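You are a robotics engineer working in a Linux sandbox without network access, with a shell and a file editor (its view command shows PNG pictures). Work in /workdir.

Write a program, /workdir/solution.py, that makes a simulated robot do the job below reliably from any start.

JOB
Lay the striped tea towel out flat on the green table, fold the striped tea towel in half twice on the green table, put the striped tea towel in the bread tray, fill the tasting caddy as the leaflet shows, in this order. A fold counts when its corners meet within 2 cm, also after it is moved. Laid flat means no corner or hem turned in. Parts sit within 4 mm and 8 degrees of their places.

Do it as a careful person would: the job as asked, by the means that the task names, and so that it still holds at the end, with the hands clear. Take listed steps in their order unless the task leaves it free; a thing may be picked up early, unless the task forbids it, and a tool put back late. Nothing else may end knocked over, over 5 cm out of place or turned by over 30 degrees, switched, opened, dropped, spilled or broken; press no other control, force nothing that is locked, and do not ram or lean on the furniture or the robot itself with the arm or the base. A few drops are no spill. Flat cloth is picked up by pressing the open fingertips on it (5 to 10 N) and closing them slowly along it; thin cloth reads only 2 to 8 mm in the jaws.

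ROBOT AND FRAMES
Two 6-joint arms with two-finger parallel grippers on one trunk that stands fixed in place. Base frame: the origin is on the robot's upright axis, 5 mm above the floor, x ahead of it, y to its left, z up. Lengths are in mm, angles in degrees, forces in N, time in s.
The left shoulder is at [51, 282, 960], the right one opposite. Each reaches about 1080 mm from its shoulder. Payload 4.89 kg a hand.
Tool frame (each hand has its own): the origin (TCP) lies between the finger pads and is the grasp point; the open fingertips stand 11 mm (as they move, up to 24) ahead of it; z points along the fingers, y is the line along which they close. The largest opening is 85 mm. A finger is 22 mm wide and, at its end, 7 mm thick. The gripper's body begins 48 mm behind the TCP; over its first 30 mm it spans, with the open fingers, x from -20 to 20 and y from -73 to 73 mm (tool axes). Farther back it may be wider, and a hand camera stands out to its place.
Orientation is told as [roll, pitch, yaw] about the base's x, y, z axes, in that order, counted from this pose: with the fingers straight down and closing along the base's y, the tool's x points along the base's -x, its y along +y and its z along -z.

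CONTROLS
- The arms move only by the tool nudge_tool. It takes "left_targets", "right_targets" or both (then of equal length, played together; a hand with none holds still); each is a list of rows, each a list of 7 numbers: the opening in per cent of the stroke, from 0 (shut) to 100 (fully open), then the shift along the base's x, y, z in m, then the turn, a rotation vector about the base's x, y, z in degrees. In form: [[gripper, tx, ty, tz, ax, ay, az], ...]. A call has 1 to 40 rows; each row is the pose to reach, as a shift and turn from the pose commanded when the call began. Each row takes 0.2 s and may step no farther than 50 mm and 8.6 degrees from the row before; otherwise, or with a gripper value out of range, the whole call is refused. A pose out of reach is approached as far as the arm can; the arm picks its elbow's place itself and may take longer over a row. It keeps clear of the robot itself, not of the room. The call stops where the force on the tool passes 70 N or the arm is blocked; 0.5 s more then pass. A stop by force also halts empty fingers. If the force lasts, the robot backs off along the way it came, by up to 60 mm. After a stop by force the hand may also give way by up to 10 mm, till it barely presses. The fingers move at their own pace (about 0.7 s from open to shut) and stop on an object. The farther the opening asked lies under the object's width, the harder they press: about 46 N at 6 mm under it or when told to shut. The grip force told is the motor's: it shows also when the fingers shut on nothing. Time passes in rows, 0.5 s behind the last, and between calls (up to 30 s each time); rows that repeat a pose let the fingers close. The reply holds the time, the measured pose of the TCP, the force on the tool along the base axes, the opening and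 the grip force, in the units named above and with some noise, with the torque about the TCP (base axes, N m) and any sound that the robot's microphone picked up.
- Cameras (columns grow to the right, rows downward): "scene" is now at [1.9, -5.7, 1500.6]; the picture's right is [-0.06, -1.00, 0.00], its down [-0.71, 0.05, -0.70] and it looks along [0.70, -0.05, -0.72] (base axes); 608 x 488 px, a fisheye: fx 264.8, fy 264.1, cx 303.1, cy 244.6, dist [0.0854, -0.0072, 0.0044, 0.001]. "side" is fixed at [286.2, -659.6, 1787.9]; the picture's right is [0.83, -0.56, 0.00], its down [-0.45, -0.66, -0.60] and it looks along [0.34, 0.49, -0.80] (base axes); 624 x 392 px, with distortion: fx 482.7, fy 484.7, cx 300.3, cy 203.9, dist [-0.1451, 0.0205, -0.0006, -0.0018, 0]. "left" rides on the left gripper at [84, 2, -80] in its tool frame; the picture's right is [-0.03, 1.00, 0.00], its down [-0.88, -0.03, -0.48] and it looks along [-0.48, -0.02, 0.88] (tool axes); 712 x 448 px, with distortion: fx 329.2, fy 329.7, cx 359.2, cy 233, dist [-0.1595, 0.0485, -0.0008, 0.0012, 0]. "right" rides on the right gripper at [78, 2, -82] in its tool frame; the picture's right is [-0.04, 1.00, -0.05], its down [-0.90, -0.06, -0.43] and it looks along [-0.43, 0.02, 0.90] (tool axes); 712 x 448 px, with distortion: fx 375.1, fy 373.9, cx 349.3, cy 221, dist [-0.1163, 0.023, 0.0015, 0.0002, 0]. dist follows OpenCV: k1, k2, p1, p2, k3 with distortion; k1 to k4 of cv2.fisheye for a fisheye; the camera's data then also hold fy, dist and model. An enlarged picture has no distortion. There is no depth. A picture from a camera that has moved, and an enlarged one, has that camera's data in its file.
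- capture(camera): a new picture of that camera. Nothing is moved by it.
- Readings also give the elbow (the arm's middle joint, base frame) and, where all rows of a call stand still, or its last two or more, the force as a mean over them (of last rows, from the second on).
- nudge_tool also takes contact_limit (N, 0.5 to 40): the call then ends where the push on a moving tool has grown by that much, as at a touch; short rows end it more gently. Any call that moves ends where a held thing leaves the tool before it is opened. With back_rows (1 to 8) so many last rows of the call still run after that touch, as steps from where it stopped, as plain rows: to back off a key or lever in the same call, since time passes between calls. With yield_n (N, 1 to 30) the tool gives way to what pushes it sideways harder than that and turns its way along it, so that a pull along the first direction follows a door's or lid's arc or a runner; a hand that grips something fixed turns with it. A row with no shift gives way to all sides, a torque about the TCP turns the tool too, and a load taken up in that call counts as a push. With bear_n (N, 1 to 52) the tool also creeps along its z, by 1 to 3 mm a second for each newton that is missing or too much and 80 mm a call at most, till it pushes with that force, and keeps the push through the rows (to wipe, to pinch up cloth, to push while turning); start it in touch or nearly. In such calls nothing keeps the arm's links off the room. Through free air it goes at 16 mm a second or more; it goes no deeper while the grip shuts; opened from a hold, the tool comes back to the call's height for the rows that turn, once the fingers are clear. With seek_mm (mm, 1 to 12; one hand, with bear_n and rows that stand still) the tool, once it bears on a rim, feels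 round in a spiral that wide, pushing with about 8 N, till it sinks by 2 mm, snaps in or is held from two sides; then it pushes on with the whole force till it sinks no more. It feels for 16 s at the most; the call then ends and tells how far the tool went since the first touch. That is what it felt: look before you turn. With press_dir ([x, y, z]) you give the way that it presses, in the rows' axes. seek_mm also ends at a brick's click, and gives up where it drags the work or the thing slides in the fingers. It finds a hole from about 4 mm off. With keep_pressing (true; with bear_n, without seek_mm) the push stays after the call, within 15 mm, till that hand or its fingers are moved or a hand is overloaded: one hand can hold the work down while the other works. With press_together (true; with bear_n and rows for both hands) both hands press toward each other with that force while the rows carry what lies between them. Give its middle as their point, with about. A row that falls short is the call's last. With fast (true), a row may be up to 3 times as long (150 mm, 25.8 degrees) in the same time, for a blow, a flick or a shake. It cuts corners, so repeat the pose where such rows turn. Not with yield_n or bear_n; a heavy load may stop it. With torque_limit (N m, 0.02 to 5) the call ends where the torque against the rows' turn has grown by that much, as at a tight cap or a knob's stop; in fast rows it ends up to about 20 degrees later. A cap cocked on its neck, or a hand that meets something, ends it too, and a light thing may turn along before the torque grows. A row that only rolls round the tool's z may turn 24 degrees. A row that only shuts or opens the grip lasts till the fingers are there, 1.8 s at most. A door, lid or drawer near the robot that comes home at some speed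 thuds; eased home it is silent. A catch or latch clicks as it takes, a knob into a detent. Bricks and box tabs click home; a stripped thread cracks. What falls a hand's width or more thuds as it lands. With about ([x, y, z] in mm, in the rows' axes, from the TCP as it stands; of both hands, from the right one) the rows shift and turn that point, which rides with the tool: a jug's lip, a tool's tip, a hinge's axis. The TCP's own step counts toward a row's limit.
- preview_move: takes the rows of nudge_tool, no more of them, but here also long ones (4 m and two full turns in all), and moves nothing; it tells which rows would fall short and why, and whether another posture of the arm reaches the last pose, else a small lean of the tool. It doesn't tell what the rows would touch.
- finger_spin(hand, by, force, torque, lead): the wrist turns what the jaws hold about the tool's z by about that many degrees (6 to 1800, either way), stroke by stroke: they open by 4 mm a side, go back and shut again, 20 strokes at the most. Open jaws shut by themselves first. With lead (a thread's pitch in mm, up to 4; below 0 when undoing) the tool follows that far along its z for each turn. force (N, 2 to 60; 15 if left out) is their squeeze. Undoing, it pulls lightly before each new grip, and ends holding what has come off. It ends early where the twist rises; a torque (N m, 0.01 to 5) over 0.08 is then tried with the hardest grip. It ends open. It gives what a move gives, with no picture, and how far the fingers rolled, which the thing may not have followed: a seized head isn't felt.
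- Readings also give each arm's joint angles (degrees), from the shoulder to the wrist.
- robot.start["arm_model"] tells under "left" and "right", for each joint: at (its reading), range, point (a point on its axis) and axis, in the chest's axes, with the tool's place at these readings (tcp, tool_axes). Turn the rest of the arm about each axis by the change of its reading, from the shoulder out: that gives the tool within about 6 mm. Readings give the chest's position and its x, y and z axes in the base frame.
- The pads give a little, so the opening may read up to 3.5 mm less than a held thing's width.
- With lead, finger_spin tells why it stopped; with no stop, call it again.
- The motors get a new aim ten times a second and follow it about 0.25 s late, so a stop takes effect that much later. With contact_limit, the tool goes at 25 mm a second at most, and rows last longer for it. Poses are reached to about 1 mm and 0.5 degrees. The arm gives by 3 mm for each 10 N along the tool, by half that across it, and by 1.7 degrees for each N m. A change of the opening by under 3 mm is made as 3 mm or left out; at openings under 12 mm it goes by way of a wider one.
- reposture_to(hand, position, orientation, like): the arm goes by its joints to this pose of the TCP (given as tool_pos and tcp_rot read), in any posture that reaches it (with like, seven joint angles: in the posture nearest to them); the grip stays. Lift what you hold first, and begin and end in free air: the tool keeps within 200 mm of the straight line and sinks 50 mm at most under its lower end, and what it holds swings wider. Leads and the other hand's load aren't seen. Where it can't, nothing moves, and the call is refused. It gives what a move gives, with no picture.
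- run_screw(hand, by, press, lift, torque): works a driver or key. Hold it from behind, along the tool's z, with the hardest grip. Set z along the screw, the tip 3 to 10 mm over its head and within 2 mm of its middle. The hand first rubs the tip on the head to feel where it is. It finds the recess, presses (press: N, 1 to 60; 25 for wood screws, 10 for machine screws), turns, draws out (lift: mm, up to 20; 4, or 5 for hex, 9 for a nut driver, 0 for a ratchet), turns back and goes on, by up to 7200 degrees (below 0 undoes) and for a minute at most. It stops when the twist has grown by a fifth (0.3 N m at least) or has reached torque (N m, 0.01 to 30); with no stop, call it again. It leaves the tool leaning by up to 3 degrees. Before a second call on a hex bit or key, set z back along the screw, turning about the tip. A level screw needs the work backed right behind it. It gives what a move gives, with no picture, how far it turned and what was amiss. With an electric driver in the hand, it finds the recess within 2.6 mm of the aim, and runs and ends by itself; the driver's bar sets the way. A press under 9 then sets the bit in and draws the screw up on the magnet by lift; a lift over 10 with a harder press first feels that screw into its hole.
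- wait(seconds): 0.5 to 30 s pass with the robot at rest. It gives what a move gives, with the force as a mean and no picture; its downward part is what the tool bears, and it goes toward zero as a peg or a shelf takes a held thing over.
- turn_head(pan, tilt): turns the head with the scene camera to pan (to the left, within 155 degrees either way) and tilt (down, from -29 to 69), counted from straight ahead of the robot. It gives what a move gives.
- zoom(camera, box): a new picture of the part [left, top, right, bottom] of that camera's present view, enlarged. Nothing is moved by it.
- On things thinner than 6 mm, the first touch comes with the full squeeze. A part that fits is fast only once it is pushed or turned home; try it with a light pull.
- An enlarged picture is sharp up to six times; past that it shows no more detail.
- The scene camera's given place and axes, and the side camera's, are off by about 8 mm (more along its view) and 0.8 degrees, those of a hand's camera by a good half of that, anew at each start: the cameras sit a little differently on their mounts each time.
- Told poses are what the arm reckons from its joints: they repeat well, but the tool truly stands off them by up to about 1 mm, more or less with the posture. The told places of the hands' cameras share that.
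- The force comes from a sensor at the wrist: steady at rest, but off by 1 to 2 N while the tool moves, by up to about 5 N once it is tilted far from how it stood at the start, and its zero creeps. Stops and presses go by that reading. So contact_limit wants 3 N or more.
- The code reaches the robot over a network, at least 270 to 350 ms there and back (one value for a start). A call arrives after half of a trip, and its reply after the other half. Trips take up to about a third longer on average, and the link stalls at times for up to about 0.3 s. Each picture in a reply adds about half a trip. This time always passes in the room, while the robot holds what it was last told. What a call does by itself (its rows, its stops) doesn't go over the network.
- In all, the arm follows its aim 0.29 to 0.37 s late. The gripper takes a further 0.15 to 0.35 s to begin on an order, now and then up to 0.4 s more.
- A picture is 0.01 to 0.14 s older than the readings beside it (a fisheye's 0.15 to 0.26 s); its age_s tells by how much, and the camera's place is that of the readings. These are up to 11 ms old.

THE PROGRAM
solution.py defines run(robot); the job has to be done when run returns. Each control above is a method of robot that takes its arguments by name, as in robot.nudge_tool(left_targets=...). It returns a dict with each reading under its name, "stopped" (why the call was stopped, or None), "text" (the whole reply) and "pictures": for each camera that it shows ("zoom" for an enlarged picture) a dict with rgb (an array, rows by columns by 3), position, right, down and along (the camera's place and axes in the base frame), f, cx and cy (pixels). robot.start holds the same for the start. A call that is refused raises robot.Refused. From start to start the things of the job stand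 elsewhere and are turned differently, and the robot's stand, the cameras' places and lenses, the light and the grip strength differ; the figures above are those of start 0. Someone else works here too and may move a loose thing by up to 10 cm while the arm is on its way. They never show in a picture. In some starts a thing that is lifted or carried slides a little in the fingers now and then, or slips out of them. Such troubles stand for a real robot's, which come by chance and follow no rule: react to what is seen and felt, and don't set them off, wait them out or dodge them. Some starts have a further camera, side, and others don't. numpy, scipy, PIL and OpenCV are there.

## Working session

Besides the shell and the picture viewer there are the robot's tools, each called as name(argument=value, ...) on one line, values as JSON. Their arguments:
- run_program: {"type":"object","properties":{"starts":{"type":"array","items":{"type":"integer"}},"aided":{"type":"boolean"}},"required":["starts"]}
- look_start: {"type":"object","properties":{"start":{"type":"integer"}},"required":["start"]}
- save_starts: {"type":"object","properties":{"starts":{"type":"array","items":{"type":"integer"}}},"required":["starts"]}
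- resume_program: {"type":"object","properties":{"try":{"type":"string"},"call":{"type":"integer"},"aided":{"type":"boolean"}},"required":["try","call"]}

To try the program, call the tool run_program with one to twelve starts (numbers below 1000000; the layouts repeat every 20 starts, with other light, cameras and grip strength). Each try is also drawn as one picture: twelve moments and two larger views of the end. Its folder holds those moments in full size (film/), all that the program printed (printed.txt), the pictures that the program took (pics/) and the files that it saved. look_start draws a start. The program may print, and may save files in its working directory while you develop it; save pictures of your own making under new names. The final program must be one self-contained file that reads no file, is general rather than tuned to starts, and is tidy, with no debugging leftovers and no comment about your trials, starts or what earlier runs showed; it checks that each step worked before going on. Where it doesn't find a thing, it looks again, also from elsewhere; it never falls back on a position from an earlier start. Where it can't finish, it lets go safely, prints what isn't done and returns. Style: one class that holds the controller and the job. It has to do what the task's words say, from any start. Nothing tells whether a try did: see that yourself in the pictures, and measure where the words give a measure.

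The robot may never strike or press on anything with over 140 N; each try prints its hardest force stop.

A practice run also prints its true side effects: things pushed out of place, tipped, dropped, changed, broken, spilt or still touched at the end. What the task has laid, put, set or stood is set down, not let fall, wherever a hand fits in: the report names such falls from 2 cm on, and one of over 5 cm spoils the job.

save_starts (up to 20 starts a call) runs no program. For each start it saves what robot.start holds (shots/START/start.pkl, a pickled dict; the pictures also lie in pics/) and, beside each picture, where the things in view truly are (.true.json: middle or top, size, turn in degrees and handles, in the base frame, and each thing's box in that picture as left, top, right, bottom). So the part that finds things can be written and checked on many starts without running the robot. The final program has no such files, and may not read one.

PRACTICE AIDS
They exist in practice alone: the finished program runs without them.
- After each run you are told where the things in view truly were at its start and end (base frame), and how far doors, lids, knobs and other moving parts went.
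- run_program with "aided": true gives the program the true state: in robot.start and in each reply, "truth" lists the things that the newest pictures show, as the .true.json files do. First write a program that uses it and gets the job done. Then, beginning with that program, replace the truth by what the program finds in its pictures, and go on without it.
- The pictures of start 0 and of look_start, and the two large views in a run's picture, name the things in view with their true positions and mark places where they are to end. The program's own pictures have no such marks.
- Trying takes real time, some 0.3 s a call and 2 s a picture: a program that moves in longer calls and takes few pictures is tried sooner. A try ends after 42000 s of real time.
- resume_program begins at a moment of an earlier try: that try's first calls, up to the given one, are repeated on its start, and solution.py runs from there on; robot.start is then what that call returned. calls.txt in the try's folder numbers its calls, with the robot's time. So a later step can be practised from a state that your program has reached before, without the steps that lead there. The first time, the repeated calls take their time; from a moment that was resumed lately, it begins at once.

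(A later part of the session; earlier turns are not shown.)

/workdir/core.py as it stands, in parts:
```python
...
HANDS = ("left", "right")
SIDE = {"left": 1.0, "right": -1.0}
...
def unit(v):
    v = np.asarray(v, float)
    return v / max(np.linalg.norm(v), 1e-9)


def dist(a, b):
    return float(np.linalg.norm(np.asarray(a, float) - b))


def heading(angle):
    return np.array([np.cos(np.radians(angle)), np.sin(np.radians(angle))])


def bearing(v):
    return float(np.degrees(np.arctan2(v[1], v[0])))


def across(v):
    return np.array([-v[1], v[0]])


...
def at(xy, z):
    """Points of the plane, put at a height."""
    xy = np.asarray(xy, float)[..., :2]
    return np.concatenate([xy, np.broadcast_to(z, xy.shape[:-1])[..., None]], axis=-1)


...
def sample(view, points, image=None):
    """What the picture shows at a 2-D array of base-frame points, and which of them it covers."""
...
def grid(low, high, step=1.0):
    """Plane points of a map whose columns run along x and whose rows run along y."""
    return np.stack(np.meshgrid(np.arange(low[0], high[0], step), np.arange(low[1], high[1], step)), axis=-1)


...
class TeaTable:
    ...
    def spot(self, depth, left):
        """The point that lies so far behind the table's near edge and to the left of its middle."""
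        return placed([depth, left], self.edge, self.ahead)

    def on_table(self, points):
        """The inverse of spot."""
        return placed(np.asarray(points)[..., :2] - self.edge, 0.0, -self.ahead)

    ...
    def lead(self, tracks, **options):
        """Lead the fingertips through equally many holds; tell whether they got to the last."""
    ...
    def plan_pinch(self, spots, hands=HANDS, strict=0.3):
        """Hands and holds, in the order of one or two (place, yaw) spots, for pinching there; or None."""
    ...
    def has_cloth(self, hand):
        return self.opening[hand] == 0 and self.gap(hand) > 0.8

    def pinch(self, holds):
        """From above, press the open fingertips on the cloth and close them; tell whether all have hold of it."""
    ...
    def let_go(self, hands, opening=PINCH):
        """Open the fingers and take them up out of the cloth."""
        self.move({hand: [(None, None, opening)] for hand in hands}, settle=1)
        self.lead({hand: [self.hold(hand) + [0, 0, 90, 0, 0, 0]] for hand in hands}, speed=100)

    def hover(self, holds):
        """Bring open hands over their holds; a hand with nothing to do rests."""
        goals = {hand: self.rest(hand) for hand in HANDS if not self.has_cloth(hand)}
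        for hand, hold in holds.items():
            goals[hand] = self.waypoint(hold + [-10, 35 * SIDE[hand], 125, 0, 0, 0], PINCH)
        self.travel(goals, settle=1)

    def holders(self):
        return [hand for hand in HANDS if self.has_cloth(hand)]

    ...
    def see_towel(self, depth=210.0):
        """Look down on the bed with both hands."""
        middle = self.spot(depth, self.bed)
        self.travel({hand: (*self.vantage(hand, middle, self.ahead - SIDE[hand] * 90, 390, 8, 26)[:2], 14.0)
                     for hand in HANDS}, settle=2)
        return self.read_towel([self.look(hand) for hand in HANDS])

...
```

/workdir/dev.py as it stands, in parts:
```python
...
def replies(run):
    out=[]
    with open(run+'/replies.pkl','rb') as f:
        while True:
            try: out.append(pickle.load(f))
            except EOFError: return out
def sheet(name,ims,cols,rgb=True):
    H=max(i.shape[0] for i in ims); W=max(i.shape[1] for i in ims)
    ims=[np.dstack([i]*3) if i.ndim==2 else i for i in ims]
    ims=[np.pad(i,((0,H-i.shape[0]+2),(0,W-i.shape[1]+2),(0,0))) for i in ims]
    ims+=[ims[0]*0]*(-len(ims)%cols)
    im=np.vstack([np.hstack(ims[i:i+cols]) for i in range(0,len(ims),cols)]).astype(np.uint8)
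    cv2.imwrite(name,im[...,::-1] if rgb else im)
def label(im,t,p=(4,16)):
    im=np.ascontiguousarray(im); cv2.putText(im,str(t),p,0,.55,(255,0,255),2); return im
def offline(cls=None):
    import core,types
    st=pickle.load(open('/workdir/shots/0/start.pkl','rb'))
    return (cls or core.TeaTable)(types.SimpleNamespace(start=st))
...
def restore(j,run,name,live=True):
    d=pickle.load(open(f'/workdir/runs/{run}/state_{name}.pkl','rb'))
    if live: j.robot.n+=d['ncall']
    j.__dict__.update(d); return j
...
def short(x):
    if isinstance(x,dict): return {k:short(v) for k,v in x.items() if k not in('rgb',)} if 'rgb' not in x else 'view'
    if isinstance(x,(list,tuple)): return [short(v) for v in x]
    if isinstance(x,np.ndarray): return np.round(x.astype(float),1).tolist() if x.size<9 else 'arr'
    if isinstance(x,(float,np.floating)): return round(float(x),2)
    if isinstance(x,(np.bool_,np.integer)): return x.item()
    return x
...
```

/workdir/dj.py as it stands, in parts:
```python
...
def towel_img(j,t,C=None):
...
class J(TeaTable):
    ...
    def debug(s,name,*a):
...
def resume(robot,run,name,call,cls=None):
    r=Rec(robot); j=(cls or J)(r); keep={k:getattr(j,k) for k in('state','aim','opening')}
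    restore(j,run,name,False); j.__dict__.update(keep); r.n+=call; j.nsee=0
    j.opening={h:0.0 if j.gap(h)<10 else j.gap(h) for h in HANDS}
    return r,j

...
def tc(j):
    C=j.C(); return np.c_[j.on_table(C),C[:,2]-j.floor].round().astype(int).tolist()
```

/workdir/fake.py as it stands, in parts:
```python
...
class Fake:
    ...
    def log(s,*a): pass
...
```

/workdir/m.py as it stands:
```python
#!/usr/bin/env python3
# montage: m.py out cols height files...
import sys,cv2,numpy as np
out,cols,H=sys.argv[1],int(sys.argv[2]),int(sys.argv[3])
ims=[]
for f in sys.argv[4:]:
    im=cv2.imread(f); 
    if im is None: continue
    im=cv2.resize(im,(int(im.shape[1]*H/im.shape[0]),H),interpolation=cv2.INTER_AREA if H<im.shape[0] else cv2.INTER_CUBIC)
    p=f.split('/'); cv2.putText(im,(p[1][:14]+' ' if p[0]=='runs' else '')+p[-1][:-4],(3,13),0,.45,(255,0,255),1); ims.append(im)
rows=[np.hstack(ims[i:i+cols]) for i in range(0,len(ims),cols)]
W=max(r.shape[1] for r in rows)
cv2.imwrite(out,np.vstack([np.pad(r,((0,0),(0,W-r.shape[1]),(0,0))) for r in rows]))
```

```bash
cd /workdir && rm -f v/*.png; cat > t12.py <<'E'
from dj import *
ims=[]
for d in sorted(glob.glob('runs/00[8-9]*')+glob.glob('runs/01*')):
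    run=d[5:]; R=replies(d)
    for f in sorted(glob.glob(d+'/see??.pkl')):
        n=os.path.basename(f)[:5]; t,C=pickle.load(open(f,'rb'))
        if not os.path.exists(f'{d}/state_{n}.pkl'): continue
        j=restore(offline(),run,n,False)
        k=j.ncall-(103 if run>'010' else 0)
        tr=[r[2]['truth'] for r in R[:k] if r[2].get('truth')][-1]
        P=t['low']+np.argwhere(t['mask'])[::7,::-1]
        if not len(P) or len(t['views'])<2: continue
        ds=sorted((round(np.linalg.norm(P-x['centre'][:2],axis=1).min()),x['name'][-3:]) for x in tr if x['name'][-3:] in('pot','jar'))
        if ds[0][0]<80:
            T=[x for x in tr if 'towel' in x['name']][0]
            ims.append(label(cv2.resize(towel_img(j,{**t,'tips':[]},np.r_[C,T['corners']]),None,fx=.75,fy=.75),f'{run[:3]}_{run[9:]} {n} {ds[:2]}'.replace("'","")))
print(len(ims)); sheet('v/a.png',ims,4)
E
python3 t12.py
```

```text
15
```

View /workdir/v/a.png

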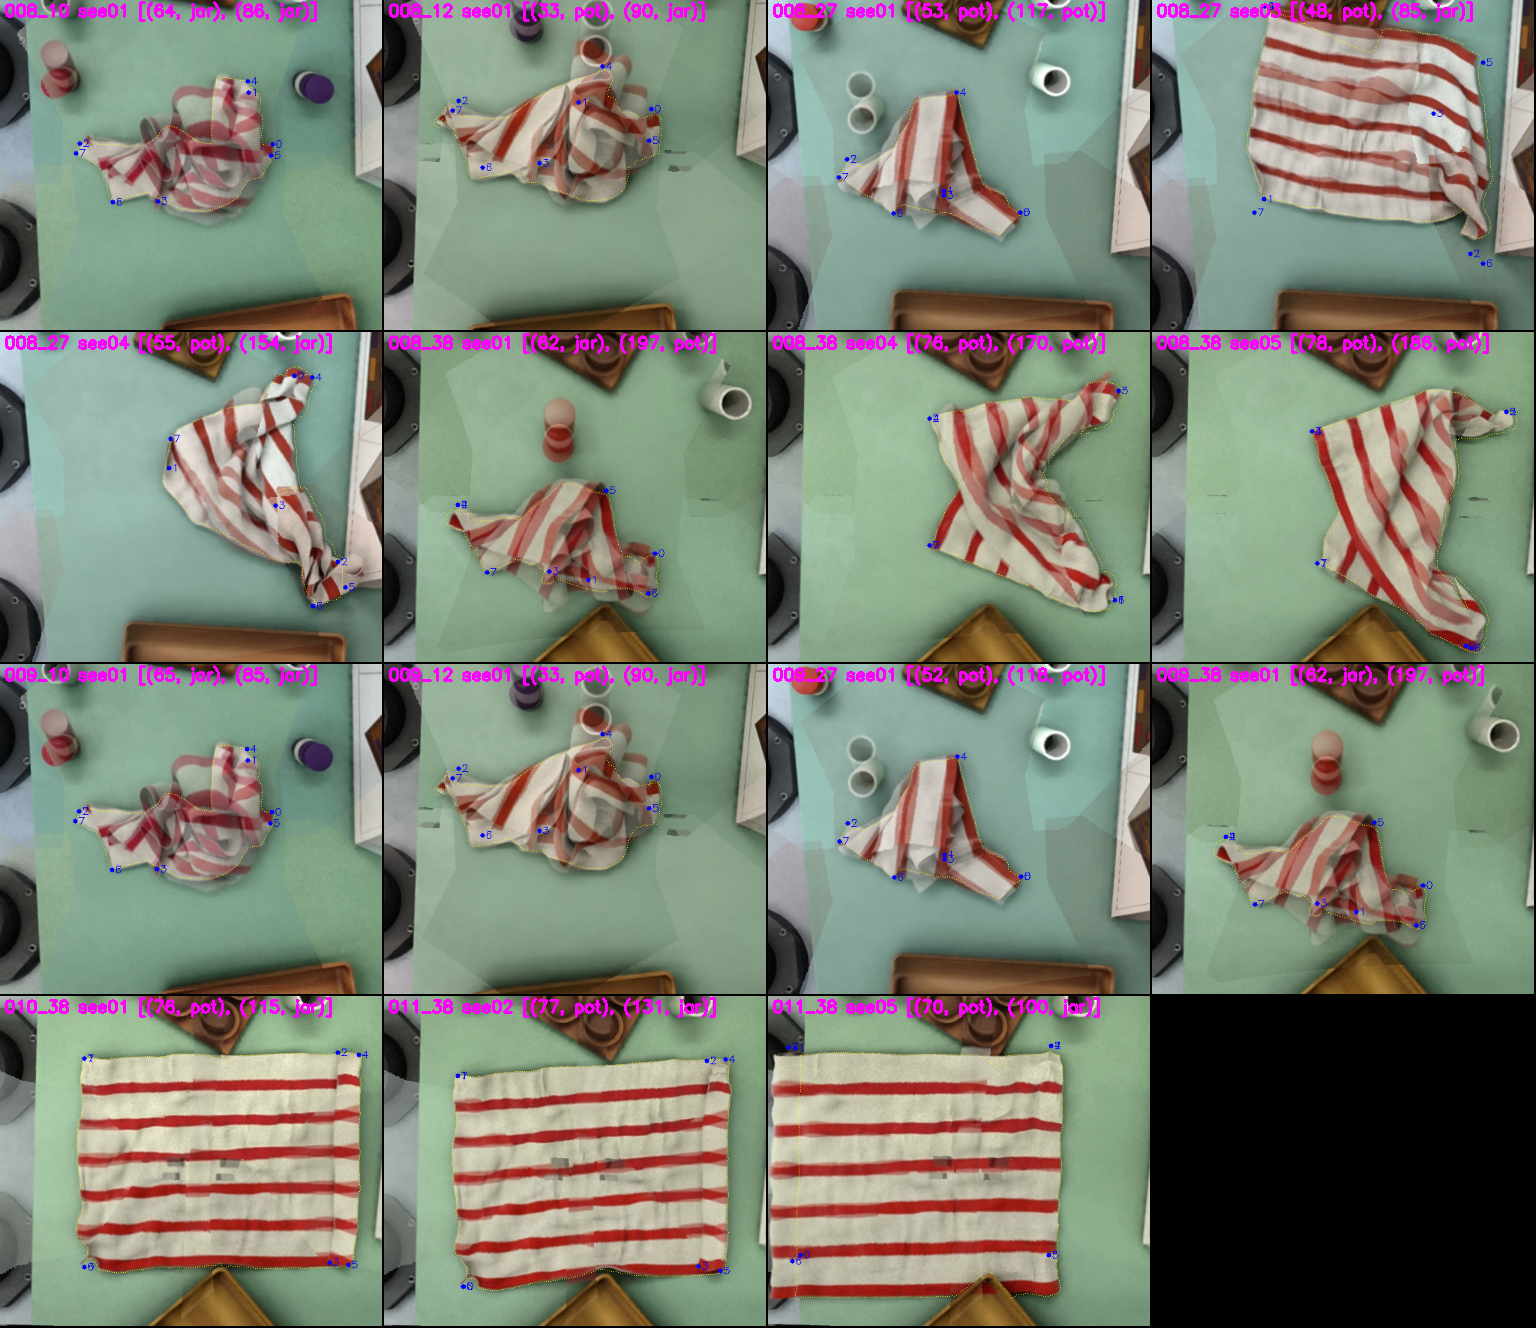

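```bash
cd /workdir && cat > t12.py <<'E'
from dj import *
for d in sorted(glob.glob('runs/009*')+glob.glob('runs/01*')):
    run=d[5:]; last={}
    j=restore(offline(),'009'+run[3:],'survey',False)
    for n,(name,kw,r) in enumerate(replies(d)):
        for t in r.get('truth') or []:
            c=t.get('centre',t.get('top'))
            if c is None or 'towel' in t['name']: continue
            k=t['name']
            if 'pot' in k: continue
            c=j.on_table(np.array(c))
            if k in last and dist(last[k],c)>4 and ('tray' in k or 'caddy' in k or k=='leaflet' and dist(last[k],c)<150): print(run,n+1,k,last[k].round(),c.round())
            last[k]=c
E
python3 t12.py; cut -c1-170 runs/012_start38/log.txt | head -40; rm -f v/*.png; python3 m.py v/a.png 4 380 runs/010_start38/see0*.png runs/012_start38/see*.png
```

```text
010_start38 26 bread tray [262. 223.] [267. 233.]
010_start38 27 bread tray [267. 233.] [277. 256.]
012_start38 17 bread tray [262. 222.] [363. 221.]
012_start38 19 bread tray [363. 221.] [354. 221.]
#106 nudge_tool t=322.9 real=49 L[40] [511.8, 110.8, 970.7] [0, 0, -89] F[0.0, 0.5, 0.4] g2.4 R[40] [516.5, -133.6, 971.8] [0, 0, 91] F[-0.2, 0.8, 0.8] g2.4 
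#107 nudge_tool t=327.9 real=72 L[20] [890.3, 118.2, 781.6] [0, 0, -89] F[0.2, 0.4, 0.6] g2.4 R[20] [894.8, -126.0, 781.8] [0, 0, 91] F[-1.2, 0.5, 1.0] g2.4 
#108 nudge_tool t=329.8 real=79 L[2] [890.1, 118.3, 781.1] [0, 0, -89] F[0.3, 0.6, 0.3] g40.3 R[2] [894.7, -126.0, 781.5] [0, 0, 91] F[-0.8, 0.5, 0.6] g40.3 
#109 nudge_tool t=332.1 real=83 L[6] [890.7, 118.0, 870.6] [0, 0, -89] F[0.0, 0.2, -0.1] g40.3 R[6] [895.0, -125.9, 871.5] [0, 0, 91] F[-0.3, 0.2, -0.2] g40.3 
#110 nudge_tool t=335.0 real=86 L[10] [787.1, 112.5, 1044.0] [0, 8, -89] F[0.7, 0.2, 0.6] g13.7 R[10] [793.6, -125.4, 1042.4] [0, 8, 91] F[-0.7, 0.0, 1.0] g14.4 
#111 capture t=None real=87 left pic0 TRUE [[551, 152, 709], [580, -128, 703], [872, -144, 767], [872, 134, 762]] open 0.79 top 770.0
#112 capture t=None real=88 right pic1 TRUE [[551, 152, 709], [580, -128, 703], [872, -144, 767], [872, 134, 762]] open 0.79 top 770.0
STATE see01 call 112
TC top [[-22, 74, -38], [2, -206, -44], [294, -228, 20], [299, 50, 15]] [0.79, 770.0]
#113 nudge_tool t=340.7 real=93 L[16] [480.0, 135.5, 755.8] [66, 0, -89] F[0.0, 0.7, 0.6] g13.7 R[16] [484.7, -114.3, 747.6] [-68, 0, 91] F[0.4, 0.8, 1.5] g14.4  TXT left
#114 nudge_tool t=342.4 real=94 L[1] [480.1, 135.5, 755.3] [66, 0, -89] F[0.2, 1.1, 0.6] g60.5 R[1] [484.6, -114.4, 746.6] [-68, 0, 91] F[0.1, 0.5, 1.5] g60.5 
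#115 nudge_tool t=343.6 real=96 L[6] [483.0, 135.1, 754.5] [67, 0, -89] F[-0.3, 1.7, 0.4] g60.5 R[6] [495.7, -114.4, 747.6] [-71, 0, 91] F[-0.1, 0.8, 1.1] g60.5  TXT left
DBG at []
#116 zoom t=None real=96 scene pic2 TRUE [[551, 152, 709], [580, -128, 703], [872, -144, 767], [872, 134, 762]] open 0.79 top 770.0
TC at [[-22, 74, -38], [2, -206, -44], [294, -228, 20], [299, 50, 15]]
#117 capture t=None real=97 left pic3 TRUE [[551, 152, 709], [580, -128, 703], [872, -144, 767], [872, 134, 762]] open 0.79 top 770.0
#118 nudge_tool t=347.1 real=100 L[3] [482.9, 135.2, 754.4] [67, 0, -89] F[-0.2, 1.7, 0.6] g0.0 R[3] [495.6, -114.3, 747.7] [-71, 0, 91] F[-0.3, 0.6, 0.7] g0.0 
#119 capture t=None real=101 left pic4 TRUE [[551, 152, 709], [580, -128, 703], [872, -144, 767], [872, 134, 762]] open 0.79 top 770.0
#120 nudge_tool t=353.1 real=108 L[22] [637.9, 138.7, 1222.2] [12, 0, -89] F[0.0, 0.7, -0.3] g0.0 R[22] [642.8, -111.6, 1221.5] [-12, 0, 91] F[-0.5, 1.0, 1.0] g0.0 
DBG taut []
#121 zoom t=None real=109 scene pic5 TRUE [[551, 152, 709], [580, -128, 703], [872, -144, 767], [872, 134, 762]] open 0.79 top 770.0
TC taut [[-22, 74, -38], [2, -206, -44], [294, -228, 20], [299, 50, 15]]
#122 nudge_tool t=363.3 real=126 L[39] [950.9, 144.7, 800.6] [5, -1, -89] F[-11.0, 0.4, 36.2] g0.0 R[39] [954.5, -106.4, 778.3] [-8, -3, 91] F[0.4, 0.2, 0.4] g0.0 
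DBG laid []
#123 zoom t=None real=128 scene pic6 TRUE [[551, 152, 710], [580, -128, 703], [876, -143, 772], [873, 134, 763]] open 0.8 top 772.0
TC laid [[-22, 74, -37], [2, -206, -44], [298, -227, 25], [300, 50, 16]]
#124 nudge_tool t=367.6 real=133 L[2] [951.6, 145.0, 801.3] [5, -1, -89] F[-0.2, 0.3, 0.7] g40.1 R[2] [954.4, -106.3, 778.1] [-8, -3, 91] F[-0.1, 0.6, 0.8] g40.1 
#125 nudge_tool t=369.8 real=135 L[6] [950.2, 145.9, 869.2] [8, -2, -89] F[0.3, 0.4, -0.4] g40.1 R[6] [953.8, -106.5, 868.8] [-10, -4, 91] F[-0.4, 0.9, 0.4] g40.1 
#126 nudge_tool t=372.7 real=137 L[10] [785.9, 135.0, 1044.4] [0, 8, -89] F[0.8, 0.3, 0.5] g13.9 R[10] [793.3, -102.4, 1042.9] [0, 8, 91] F[-0.4, 0.5, 0.3] g13.9 
#127 capture t=None real=138 left pic7 TRUE [[551, 152, 710], [580, -128, 703], [876, -143, 772], [873, 134, 763]] open 0.8 top 772.0
#128 capture t=None real=139 right pic8 TRUE [[551, 152, 710], [580, -128, 703], [876, -143, 772], [873, 134, 763]] open 0.8 top 772.0
STATE see05 call 128
TC top [[-22, 74, -37], [2, -206, -44], [298, -227, 25], [300, 50, 16]] [0.8, 772.0]
```

View /workdir/v/a.png

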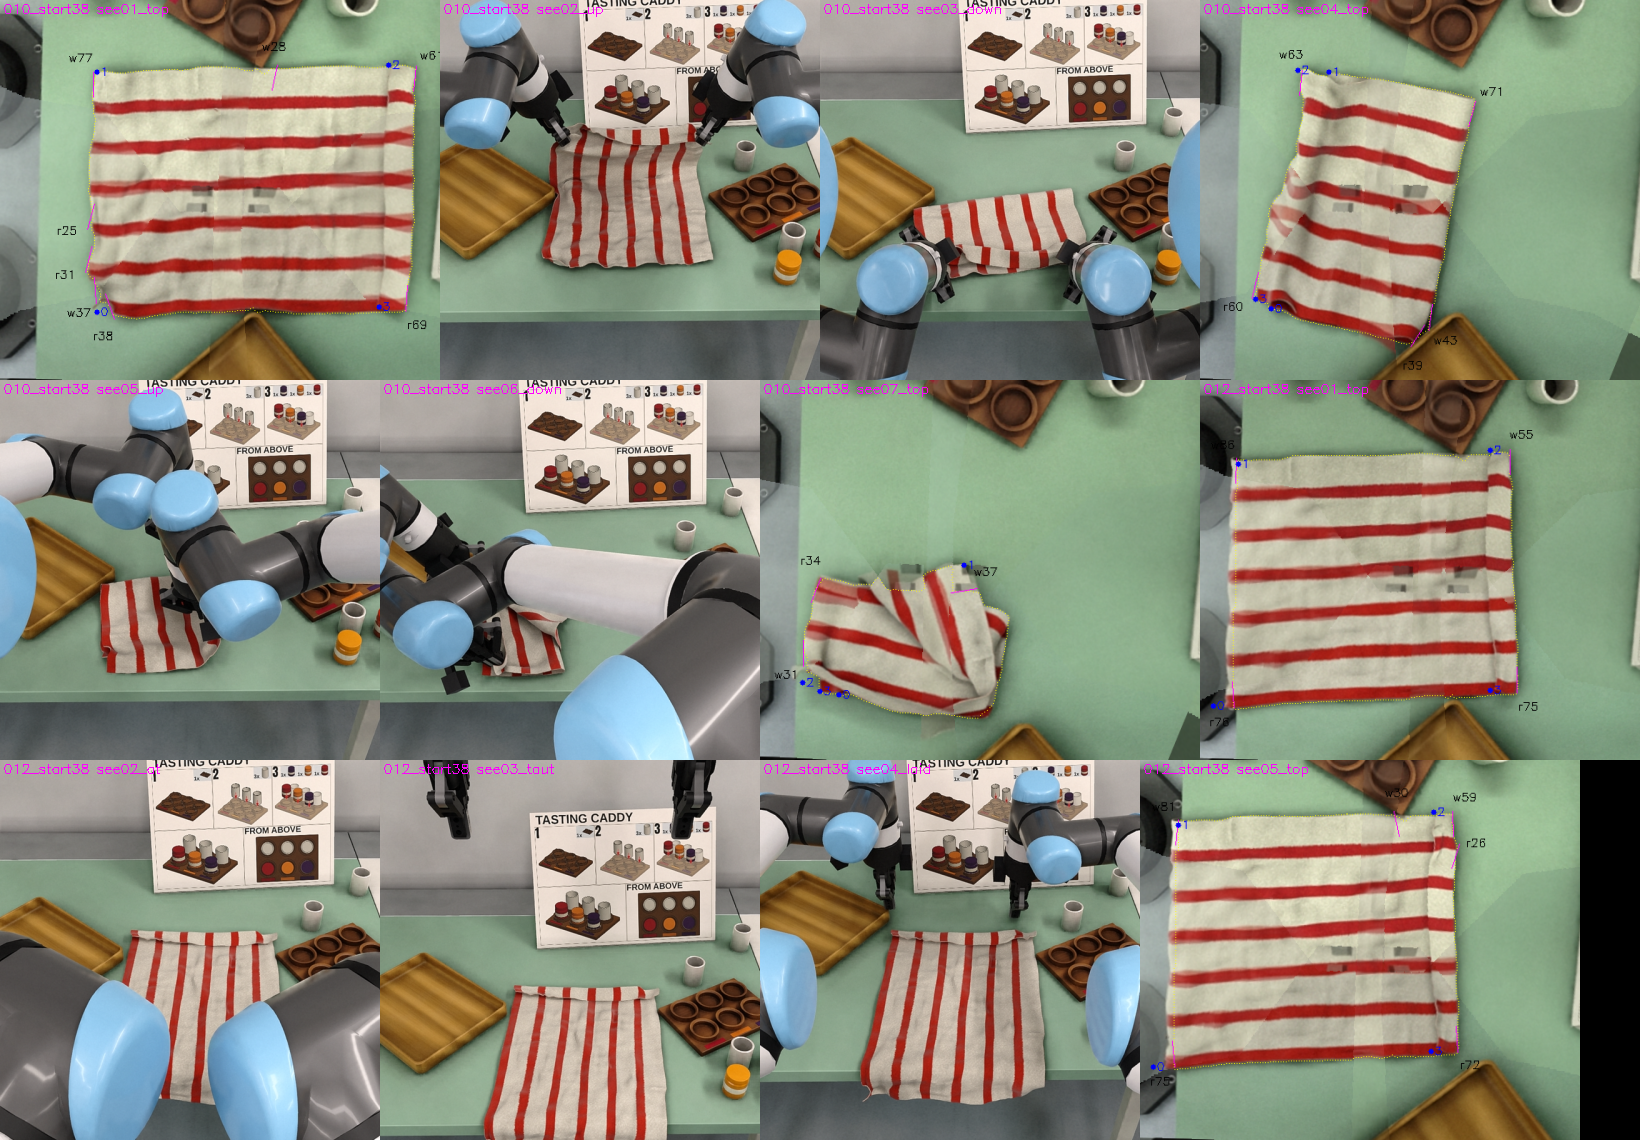

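```bash
cd /workdir && cat > exp.py <<'E'
from dj import *
def tools(j):
    way=heading(j.ahead)
    def H(h,d,z,span,lean=0,yaw=None): return np.array([*j.spot(d,j.bed+SIDE[h]*span/2),z,j.hold(h)[3] if yaw is None else j.ahead+yaw*SIDE[h],*lean*way])
    def go(*S,**o): return j.lead({h:[H(h,*s) for s in S] for h in HANDS},**o)
    return go
def snap(j,name,hands=HANDS):
    for h in hands:
        j.nsee+=1; cv2.imwrite(f'see{j.nsee:02d}_{name}{h[0]}.png',j.robot.capture(camera=h)['pictures'][h]['rgb'][100:,130:580,::-1])
    if j.C() is not None: j.robot.log('TC',name,tc(j))
def fold(j,starts,ends,inset=8.,side=30.,tilt=45.,beyond=0.,drop=10.,pics=True):
    ways=[unit(e-s) for s,e in zip(starts,ends)]
    spots=[(s+inset*w+side*unit(o-s),bearing(w)) for s,o,w in zip(starts,starts[::-1],ways)]
    holds=j.plan_pinch(spots,strict=3); j.robot.log('HOLDS',short(holds))
    j.hover(holds)
    if not j.pinch(holds):
        snap(j,'miss'); j.let_go(HANDS); return False
    tracks={}
    for (hand,hold),end,other,way in zip(holds.items(),ends,ends[::-1],ways):
        goal=np.array([*end+(beyond-inset)*way+side*unit(other-end),drop,hold[3],*-tilt*way])
        narrow=np.r_[10*unit(other-end),0,0,0,0]
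        rise=dist(goal[:2],hold[:2])*np.eye(6)[2]
        tracks[hand]=[hold+share*(goal-hold)+height*rise+narrow*(share<1) for share,height in ((0.06,0.08),(0.5,0.47),(0.92,0.08),(1,0))]
    j.lead({h:tracks[h][:2] for h in HANDS},speed=90); j.debug('up')
    j.lead({h:tracks[h][2:] for h in HANDS},speed=90,settle=1); j.debug('down')
    if pics: snap(j,'down',['left'])
    j.let_go(HANDS)
    return True
E
cat > solution.py <<'E'
import sys
sys.path.insert(0,'/workdir')
from exp import *
def run(robot):
    r,j=resume(robot,'009_start38','see12',103); go=tools(j)
    go((390,60,244),(400,280,244,35),(400,410,244,55),(440,375,244,60),speed=100,settle=6); j.debug('taut')
    go((430,358,244,60),(390,330,244,50),(240,180,244,15),(100,40,244),(70,8,244),speed=90); j.debug('laid')
    j.let_go(HANDS); j.see_towel()
    C=j.C()[:,:2]
    fold(j,C[[3,2]],C[[0,1]]); j.see_towel()
E
cat fake.py
```

```text
"""kinematic stand-in for the robot: checks rows, reach, arm gap"""
from dj import *
class Fake:
    class Refused(Exception): pass
    truth=None; n=0
    def __init__(s,quiet=False): s.start=pickle.load(open('/workdir/shots/0/start.pkl','rb')); s.quiet=quiet; s.t=0; s.bad=[]
    def log(s,*a): pass
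    def nudge_tool(s,**kw):
        j=s.j; out={'stopped':None,'text':''}; P={h:(*j.aim[h],j.opening[h]) for h in HANDS}; worst=[1e3,1e3,0,0]
        hs=[h for h in HANDS if h+'_targets' in kw]
        for k in range(len(kw[hs[0]+'_targets'])):
            for h in hs:
                r=np.array(kw[h+'_targets'][k]); new=(j.aim[h][0]+r[1:4]*1000,turn(r[4:])@j.aim[h][1],r[0]*.85)
                assert dist(new[0],P[h][0])<=50 and np.linalg.norm(turn_between(P[h][1],new[1]))<=8.6
                P[h]=new; worst[0]=min(worst[0],j.slack(h,*new[:2])); worst[2]=max(worst[2],abs(j.wrist_yaw(h,*new[:2])-j.straight(h,*new[:2]))); worst[3]=max(worst[3],np.degrees(np.arccos(min(1,-new[1][2,2]))))
            worst[1]=min(worst[1],ball_gap(*(j.balls(h,*P[h]) for h in HANDS))); s.t+=.2
            if kw.get('contact_limit') and len(hs)==2 and dist(*(P[h][0]+24*P[h][1][:,2] for h in HANDS))>s.D: out['stopped']='taut'; break
        for h in hs:
            out[h+'_tool_pos']=P[h][0]; out[h+'_tcp_rot']=Rotation.from_matrix(P[h][1]@FINGERS_DOWN).as_euler('xyz',degrees=True); out[h+'_finger_gap']=max(P[h][2],3)
        if worst[0]<2 or worst[1]<5 or worst[2]>170: s.bad.append((s.n,np.round(worst).tolist()))
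        if not s.quiet: print(s.n,k+1,np.round(worst),[P[h][0].round().tolist() for h in hs])
        s.n+=1
        return out
def fake(run,name,quiet=False,cls=TeaTable):
    f=Fake(quiet); j=cls(f); f.j=j; f.D=300; return restore(j,run,name,False)
```

resume_program(try="009_start38", call=103, aided=true)

```text
start 38: the program ran to its end; ended at 375 s after 24 calls; force stops 0; side effects: none; picture: runs/014_start38/film.png
truly, at the start (base frame, mm): striped tea towel middle [777.0, 68.0, 767.0], its own corners [[897.0, 78.0, 748.0], [808.0, 113.0, 748.0], [634.0, 13.0, 748.0], [756.0, 102.0, 796.0]], 20% lying open; green table top [875.0, 84.0, 747.0], turned -89.0 degrees; bread tray top [832.0, 305.0, 752.0], turned -40.0 degrees; strawberry jam jar middle [769.0, -78.0, 770.0], turned -179.0 degrees; spoon pot middle [978.0, -132.0, 773.0], turned -140.0 degrees; marmalade jar middle [649.0, -251.0, 770.0], turned 150.0 degrees; spoon pot middle [934.0, -218.0, 773.0], turned -142.0 degrees; blueberry jam jar middle [634.0, -329.0, 770.0], turned -149.0 degrees; spoon pot middle [1053.0, -334.0, 773.0], turned -164.0 degrees; plain mini bagel middle [635.0, -407.0, 758.0], turned -106.0 degrees
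truly, at the end (base frame, mm): striped tea towel middle [949.0, 35.0, 753.0], its own corners [[1013.0, 184.0, 750.0], [1028.0, -101.0, 749.0], [1034.0, -84.0, 789.0], [973.0, 161.0, 754.0]], 45% lying open; green table top [875.0, 84.0, 747.0], turned -89.0 degrees; bread tray top [832.0, 305.0, 752.0], turned -40.0 degrees; strawberry jam jar middle [704.0, -327.0, 770.0], turned 164.0 degrees; spoon pot middle [707.0, -268.0, 773.0], turned 175.0 degrees; marmalade jar middle [649.0, -251.0, 770.0], turned 150.0 degrees; spoon pot middle [934.0, -218.0, 773.0], turned -142.0 degrees; blueberry jam jar middle [634.0, -329.0, 770.0], turned -149.0 degrees; spoon pot middle [1053.0, -334.0, 773.0], turned -164.0 degrees; tasting caddy middle [829.0, -254.0, 759.0], turned -59.0 degrees; bread tray middle [832.0, 305.0, 762.0], turned -40.0 degrees; leaflet middle [1146.0, -82.0, 871.0], turned -84.0 degrees; dowel middle [923.0, -453.0, 822.0], turned 174.0 degrees; plain mini bagel middle [635.0, -407.0, 758.0], turned -106.0 degrees
```

```bash
cd /workdir && cat > s.sh <<'E'
#!/bin/bash
# s.sh run [cols] [height]: log extract + montage
rm -f v/*.png; for r in $1; do grep -h "^TC\|HOLDS\|TXT\|STOP\|^NOTE" runs/${r}*/log.txt | cut -c1-230; done
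python3 m.py v/a.png ${2:-4} ${3:-360} $(for r in $1; do ls runs/${r}*/see*.png; done)
E
chmod +x s.sh; ./s.sh 014
```

```text
TC taut [[428, 90, 25], [454, -185, 15], [426, -218, 375], [444, 59, 363]]
TC laid [[424, 96, 3], [440, -184, 21], [57, -223, 13], [56, 60, 1]]
TC top [[424, 96, 3], [440, -184, 21], [48, -220, 9], [39, 53, 1]] [0.88, 781.0]
HOLDS {'left': [621.5, 103.1, 0.0, 7.4, 0.0, 0.0], 'right': [632.4, -110.1, 0.0, 6.4, 0.0, 0.0]}
TC up [[427, 95, 3], [440, -184, 21], [225, -175, 179], [223, 41, 168]]
TC down [[442, 95, 1], [449, -187, 4], [418, -163, 4], [409, 70, 5]]
TC down [[442, 95, 1], [449, -187, 4], [418, -163, 4], [409, 70, 5]]
TC top [[441, 98, 3], [450, -188, 2], [457, -171, 42], [400, 75, 7]] [0.45, 789.0]
```

View /workdir/v/a.png

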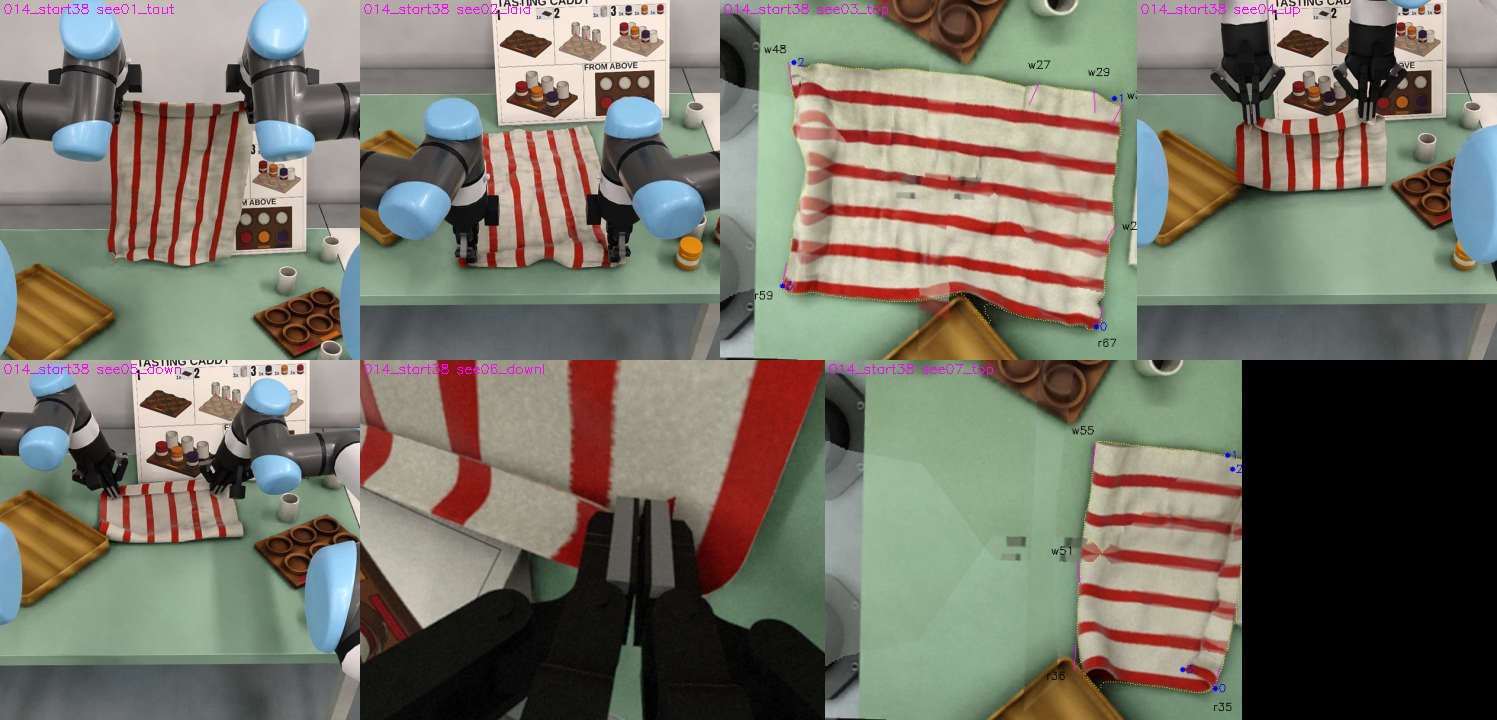

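```bash
cd /workdir && grep STATE runs/014_start38/log.txt; sed -n 104,120p runs/014_start38/calls.txt; cat > solution.py <<'E'
import sys
sys.path.insert(0,'/workdir')
from exp import *
def run(robot):
    r,j=resume(robot,'014_start38','see03',115); go=tools(j); j.bed-=6
    C=j.C()[:,:2]; w=unit(C[0]+C[1]-C[2]-C[3])
    spots=[(s+6*w+30*unit(o-s),bearing(w)) for s,o in (C[[3,2]],C[[2,3]])]
    holds=j.plan_pinch(spots,strict=3); j.hover(holds); j.pinch(holds); snap(j,'pinch',['left'])
    go((80,60,215,0,0),(250,280,215,20,0),(420,440,215,55,0),speed=110,settle=6); j.debug('taut')
    go((420,385,215,55),(380,355,215,50),(210,180,215,15),(65,40,215),(25,6,215),speed=90)
    j.let_go(HANDS); j.see_towel()
    C=j.C()[:,:2]
    fold(j,C[[0,1]],C[[3,2]],inset=4,tilt=55); j.see_towel(150)
E
```

```text
STATE see03 call 114
STATE see07 call 127
104 313.1 s capture
105 313.6 s capture
106 321.3 s nudge_tool
107 321.7 s zoom
108 329.4 s nudge_tool
109 329.7 s zoom
110 331.9 s nudge_tool
111 334.1 s nudge_tool
112 337.1 s nudge_tool
113 337.4 s capture
114 338.0 s capture
115 343.9 s nudge_tool
116 346.1 s nudge_tool
117 353.4 s nudge_tool
118 358.1 s nudge_tool
119 358.4 s zoom
120 362.9 s nudge_tool
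```

```bash
cd /workdir && sed -i "s/'see03',115/'see03',114/" solution.py
```

```text
(no output)
```

resume_program(try="014_start38", call=114, aided=true)

```text
start 38: the program crashed; ended at 379 s after 14 calls; force stops 0; side effects: none; picture: runs/015_start38/film.png
truly, at the start (base frame, mm): striped tea towel middle [777.0, 68.0, 767.0], its own corners [[897.0, 78.0, 748.0], [808.0, 113.0, 748.0], [634.0, 13.0, 748.0], [756.0, 102.0, 796.0]], 20% lying open; green table top [875.0, 84.0, 747.0], turned -89.0 degrees; bread tray top [832.0, 305.0, 752.0], turned -40.0 degrees; strawberry jam jar middle [769.0, -78.0, 770.0], turned -179.0 degrees; spoon pot middle [978.0, -132.0, 773.0], turned -140.0 degrees; marmalade jar middle [649.0, -251.0, 770.0], turned 150.0 degrees; spoon pot middle [934.0, -218.0, 773.0], turned -142.0 degrees; blueberry jam jar middle [634.0, -329.0, 770.0], turned -149.0 degrees; spoon pot middle [1053.0, -334.0, 773.0], turned -164.0 degrees; plain mini bagel middle [635.0, -407.0, 758.0], turned -106.0 degrees
truly, at the end (base frame, mm): striped tea towel middle [817.0, 79.0, 760.0], its own corners [[997.0, 106.0, 748.0], [926.0, 86.0, 750.0], [765.0, 204.0, 816.0], [602.0, 124.0, 748.0]], 42% lying open; green table top [875.0, 84.0, 747.0], turned -89.0 degrees; bread tray top [832.0, 305.0, 752.0], turned -40.0 degrees; strawberry jam jar middle [704.0, -327.0, 770.0], turned 164.0 degrees; spoon pot middle [707.0, -268.0, 773.0], turned 175.0 degrees; marmalade jar middle [649.0, -251.0, 770.0], turned 150.0 degrees; spoon pot middle [934.0, -218.0, 773.0], turned -142.0 degrees; blueberry jam jar middle [634.0, -329.0, 770.0], turned -149.0 degrees; spoon pot middle [1053.0, -334.0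, 773.0], turned -164.0 degrees; tasting caddy middle [829.0, -254.0, 759.0], turned -59.0 degrees; bread tray middle [832.0, 305.0, 762.0], turned -40.0 degrees; leaflet middle [1146.0, -82.0, 871.0], turned -84.0 degrees; dowel middle [923.0, -453.0, 822.0], turned 174.0 degrees; plain mini bagel middle [635.0, -407.0, 758.0], turned -106.0 degrees; dowel middle [915.0, -498.0, 822.0], turned 174.0 degrees
Traceback (most recent call last):
  File "solution.py", line 13, in run
    fold(j,C[[0,1]],C[[3,2]],inset=4,tilt=55); j.see_towel(150)
    ~~~~^^^^^^^^^^^^^^^^^^^^^^^^^^^^^^^^^^^^^
  File "/workdir/exp.py", line 15, in fold
    j.hover(holds)
    ~~~~~~~^^^^^^^
  File "/workdir/core.py", line 1029, in hover
    for hand, hold in holds.items():
                      ^^^^^^^^^^^
AttributeError: 'NoneType' object has no attribute 'items'
```

```bash
cd /workdir; ./s.sh 015
```

```text
TC pinch [[425, 96, 3], [439, -184, 21], [49, -218, 3], [40, 35, 1]]
TC taut [[517, 7, 97], [357, 8, 20], [496, -12, 224], [427, 31, 435]]
TC top [[423, 20, 1], [352, 1, 3], [193, 122, 69], [29, 45, 1]] [0.42, 816.0]
HOLDS None
```

View /workdir/v/a.png

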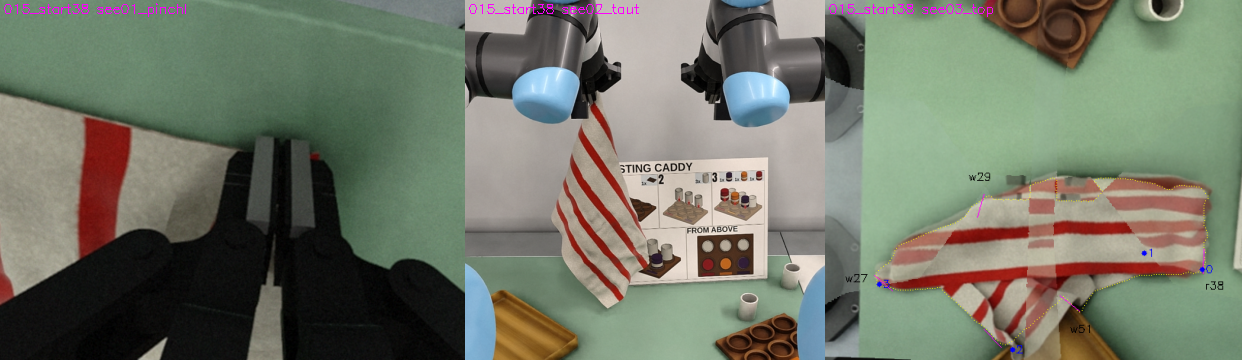

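```bash
cd /workdir && grep -h "bear_n" runs/01[0-5]*/log.txt | cut -c1-220; python3 - <<'E'
import sys; sys.path.insert(0,'/workdir')
from dj import *
R=replies('runs/015_start38')
for n,kw,r in R:
    if 'bear_n' in kw: print(r['text'])
t,C=pickle.load(open('runs/014_start38/see03.pkl','rb'))
j=restore(offline(),'014_start38','see03',False)
ims=[]
w=unit(C[0,:2]+C[1,:2]-C[2,:2]-C[3,:2])
for v in t['views']:
  for a,b in ((2,3),(3,2)):
    low=C[a,:2]-75; P=grid(low,low+150,.4); im=np.ascontiguousarray(sample(v,at(P,j.floor+8))[0])
    u=unit(C[b,:2]-C[a,:2]); s=C[a,:2]+6*w+30*u
    for k in (1,-1):
        q=[(s+k*o*across(w)+x*w-low)/.4 for o,x in ((20,-11),(20,11),(27,11),(27,-11))]
        cv2.polylines(im,[np.int32(q)],True,(0,0,255))
    ims.append(im)
sheet('v/a.png',ims,4)
E
```

```text
#114 nudge_tool t=338.2 real=83 L[8] [981.0, 131.0, 774.2] [0, -22, -59] F[-1.3, 0.1, 6.9] g3.6 R[8] [986.1, -129.0, 774.5] [0, -22, 61] F[-2.0, -0.1, 7.4] g2.4 {'bear_n': 7, 'press_dir': [0, 0, -1]}
#126 nudge_tool t=370.9 real=194 L[8] [824.1, -86.3, 775.0] [0, 12, -171] F[0.1, -0.9, 6.3] g2.9 R[8] [671.8, -110.4, 776.2] [0, -22, 9] F[-0.8, 0.1, 7.3] g1.7 {'bear_n': 7, 'press_dir': [0, 0, -1]}
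#116 nudge_tool t=339.9 real=74 L[8] [665.6, 139.5, 772.8] [0, 0, -91] F[1.1, 0.4, 6.6] g2.4 R[8] [658.3, -96.2, 773.1] [0, 0, 88] F[1.0, 0.4, 7.1] g2.4 {'bear_n': 7, 'press_dir': [0, 0, -1]}
#117 nudge_tool t=353.4 real=124 L[8] [621.9, 102.5, 772.9] [0, 0, 8] F[-0.7, -1.5, 8.7] g1.7 R[8] [633.1, -109.7, 772.9] [0, 0, 7] F[-0.6, 1.1, 6.4] g1.9 {'bear_n': 7, 'press_dir': [0, 0, -1]}
#119 nudge_tool t=350.1 real=22 L[8] [620.5, 102.2, 773.0] [0, 0, 7] F[1.7, 0.3, 6.7] g1.7 R[8] [630.2, -110.4, 772.9] [0, 0, 7] F[-1.5, -0.1, 7.0] g0.0 {'bear_n': 7, 'press_dir': [0, 0, -1]}
clock: 350.1
left_tool_pos: [620.5, 102.2, 773.0]
left_tcp_rot: [0.1, -0.3, 7.3]
left_wrist_force: [1.7, 0.3, 6.7]
left_mean force: [0.78, 0.26, 4.81]
left_ft_torque: [0.01, -0.01, -0.04]
left_finger_gap: 1.7
left_gripper_force: 80.6
left_joint angles: [17.6, 37.4, 0.0, 98.8, 136.4, 90.2, 24.9]
left_elbow: [304.0, 335.0, 1296.9]
right_tool_pos: [630.2, -110.4, 772.9]
right_tcp_rot: [-0.2, -0.2, 6.6]
right_wrist_force: [-1.5, -0.1, 7.0]
right_mean force: [-0.45, 0.34, 2.37]
right_ft_torque: [-0.08, 0.02, -0.01]
right_finger_gap: 0.0
right_gripper_force: 60.4
right_joint angles: [16.7, 37.9, 0.0, 97.8, 135.8, 90.2, 10.1]
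right_elbow: [307.9, -338.1, 1295.0]
left joints allow a turn about the tool's z of: [200.0, -150.0]
right joints allow a turn about the tool's z of: [160.0, -180.0]
chest position: [-0.2, 0.2, 960.1]
chest axes: [[1.0, 0.0, 0.0003], [0.0, 1.0, 0.0], [-0.0003, 0.0, 1.0]]
head pan, tilt: [0.0, 42.1]
```

View /workdir/v/a.png

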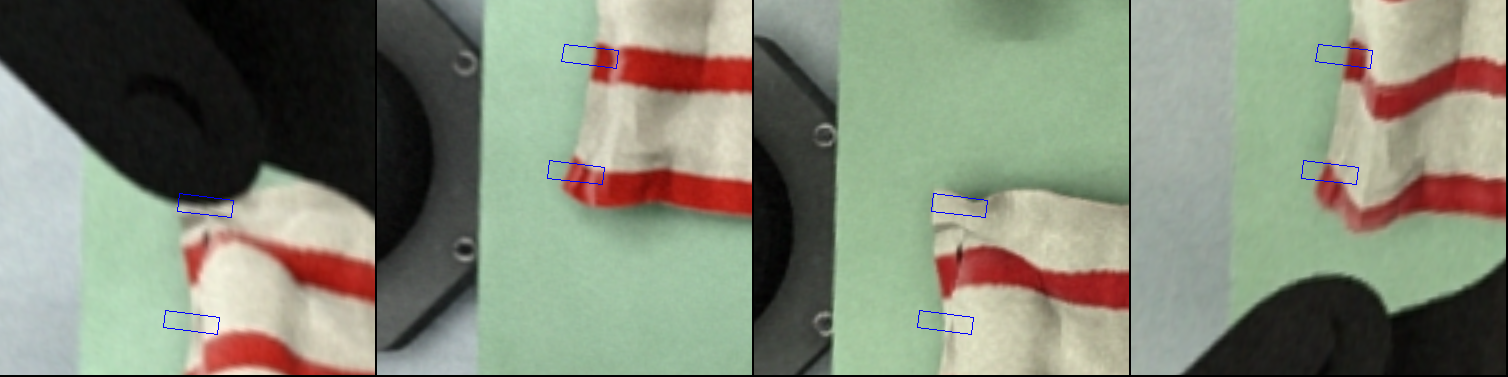

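```bash
cd /workdir && python3 - <<'E'
s=open('exp.py').read()
s=s.replace('''    spots=[(s+inset*w+side*unit(o-s),bearing(w)) for s,o,w in zip(starts,starts[::-1],ways)]
    holds=j.plan_pinch(spots,strict=3); j.robot.log('HOLDS',short(holds))
    j.hover(holds)
    if not j.pinch(holds):
        snap(j,'miss'); j.let_go(HANDS); return False
''','''    holds=take(j,starts,ways,inset,side)
''')
s+='''
def take(j,starts,ways,inset,side,turnby=0):
    spots=[(s+inset*w+side*unit(o-s),bearing(w)+turnby) for s,o,w in zip(starts,starts[::-1],ways)]
    holds=j.plan_pinch(spots,strict=3); j.robot.log('HOLDS',short(holds))
    j.hover(holds); j.pinch(holds); j.robot.log('NOTE gaps',[j.gap(h) for h in holds])
    for h,w in zip(holds,ways):
        if not j.has_cloth(h):
            holds[h][:2]+=6*w; j.pinch({h:holds[h]}); j.robot.log('NOTE again',h,j.gap(h))
    assert len(j.holders())==2
    return holds
'''
open('exp.py','w').write(s)
E
cat > solution.py <<'E'
import sys
sys.path.insert(0,'/workdir')
from exp import *
def run(robot):
    r,j=resume(robot,'014_start38','see03',114); go=tools(j); j.bed-=6
    C=j.C()[:,:2]; w=unit(C[0]+C[1]-C[2]-C[3])
    take(j,C[[3,2]],[w,w],13,32)
    go((80,60,205,0,0),(250,280,205,20,0),(420,440,205,55,0),speed=110,settle=6); j.debug('taut')
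    go((420,385,205,55),(380,355,205,50),(210,180,205,15),(65,40,205),(25,6,210),speed=90)
    j.let_go(HANDS); j.see_towel()
    C=j.C()[:,:2]
    fold(j,C[[0,1]],C[[3,2]],inset=10,tilt=55); j.see_towel(150)
E
```

```text
(no output)
```

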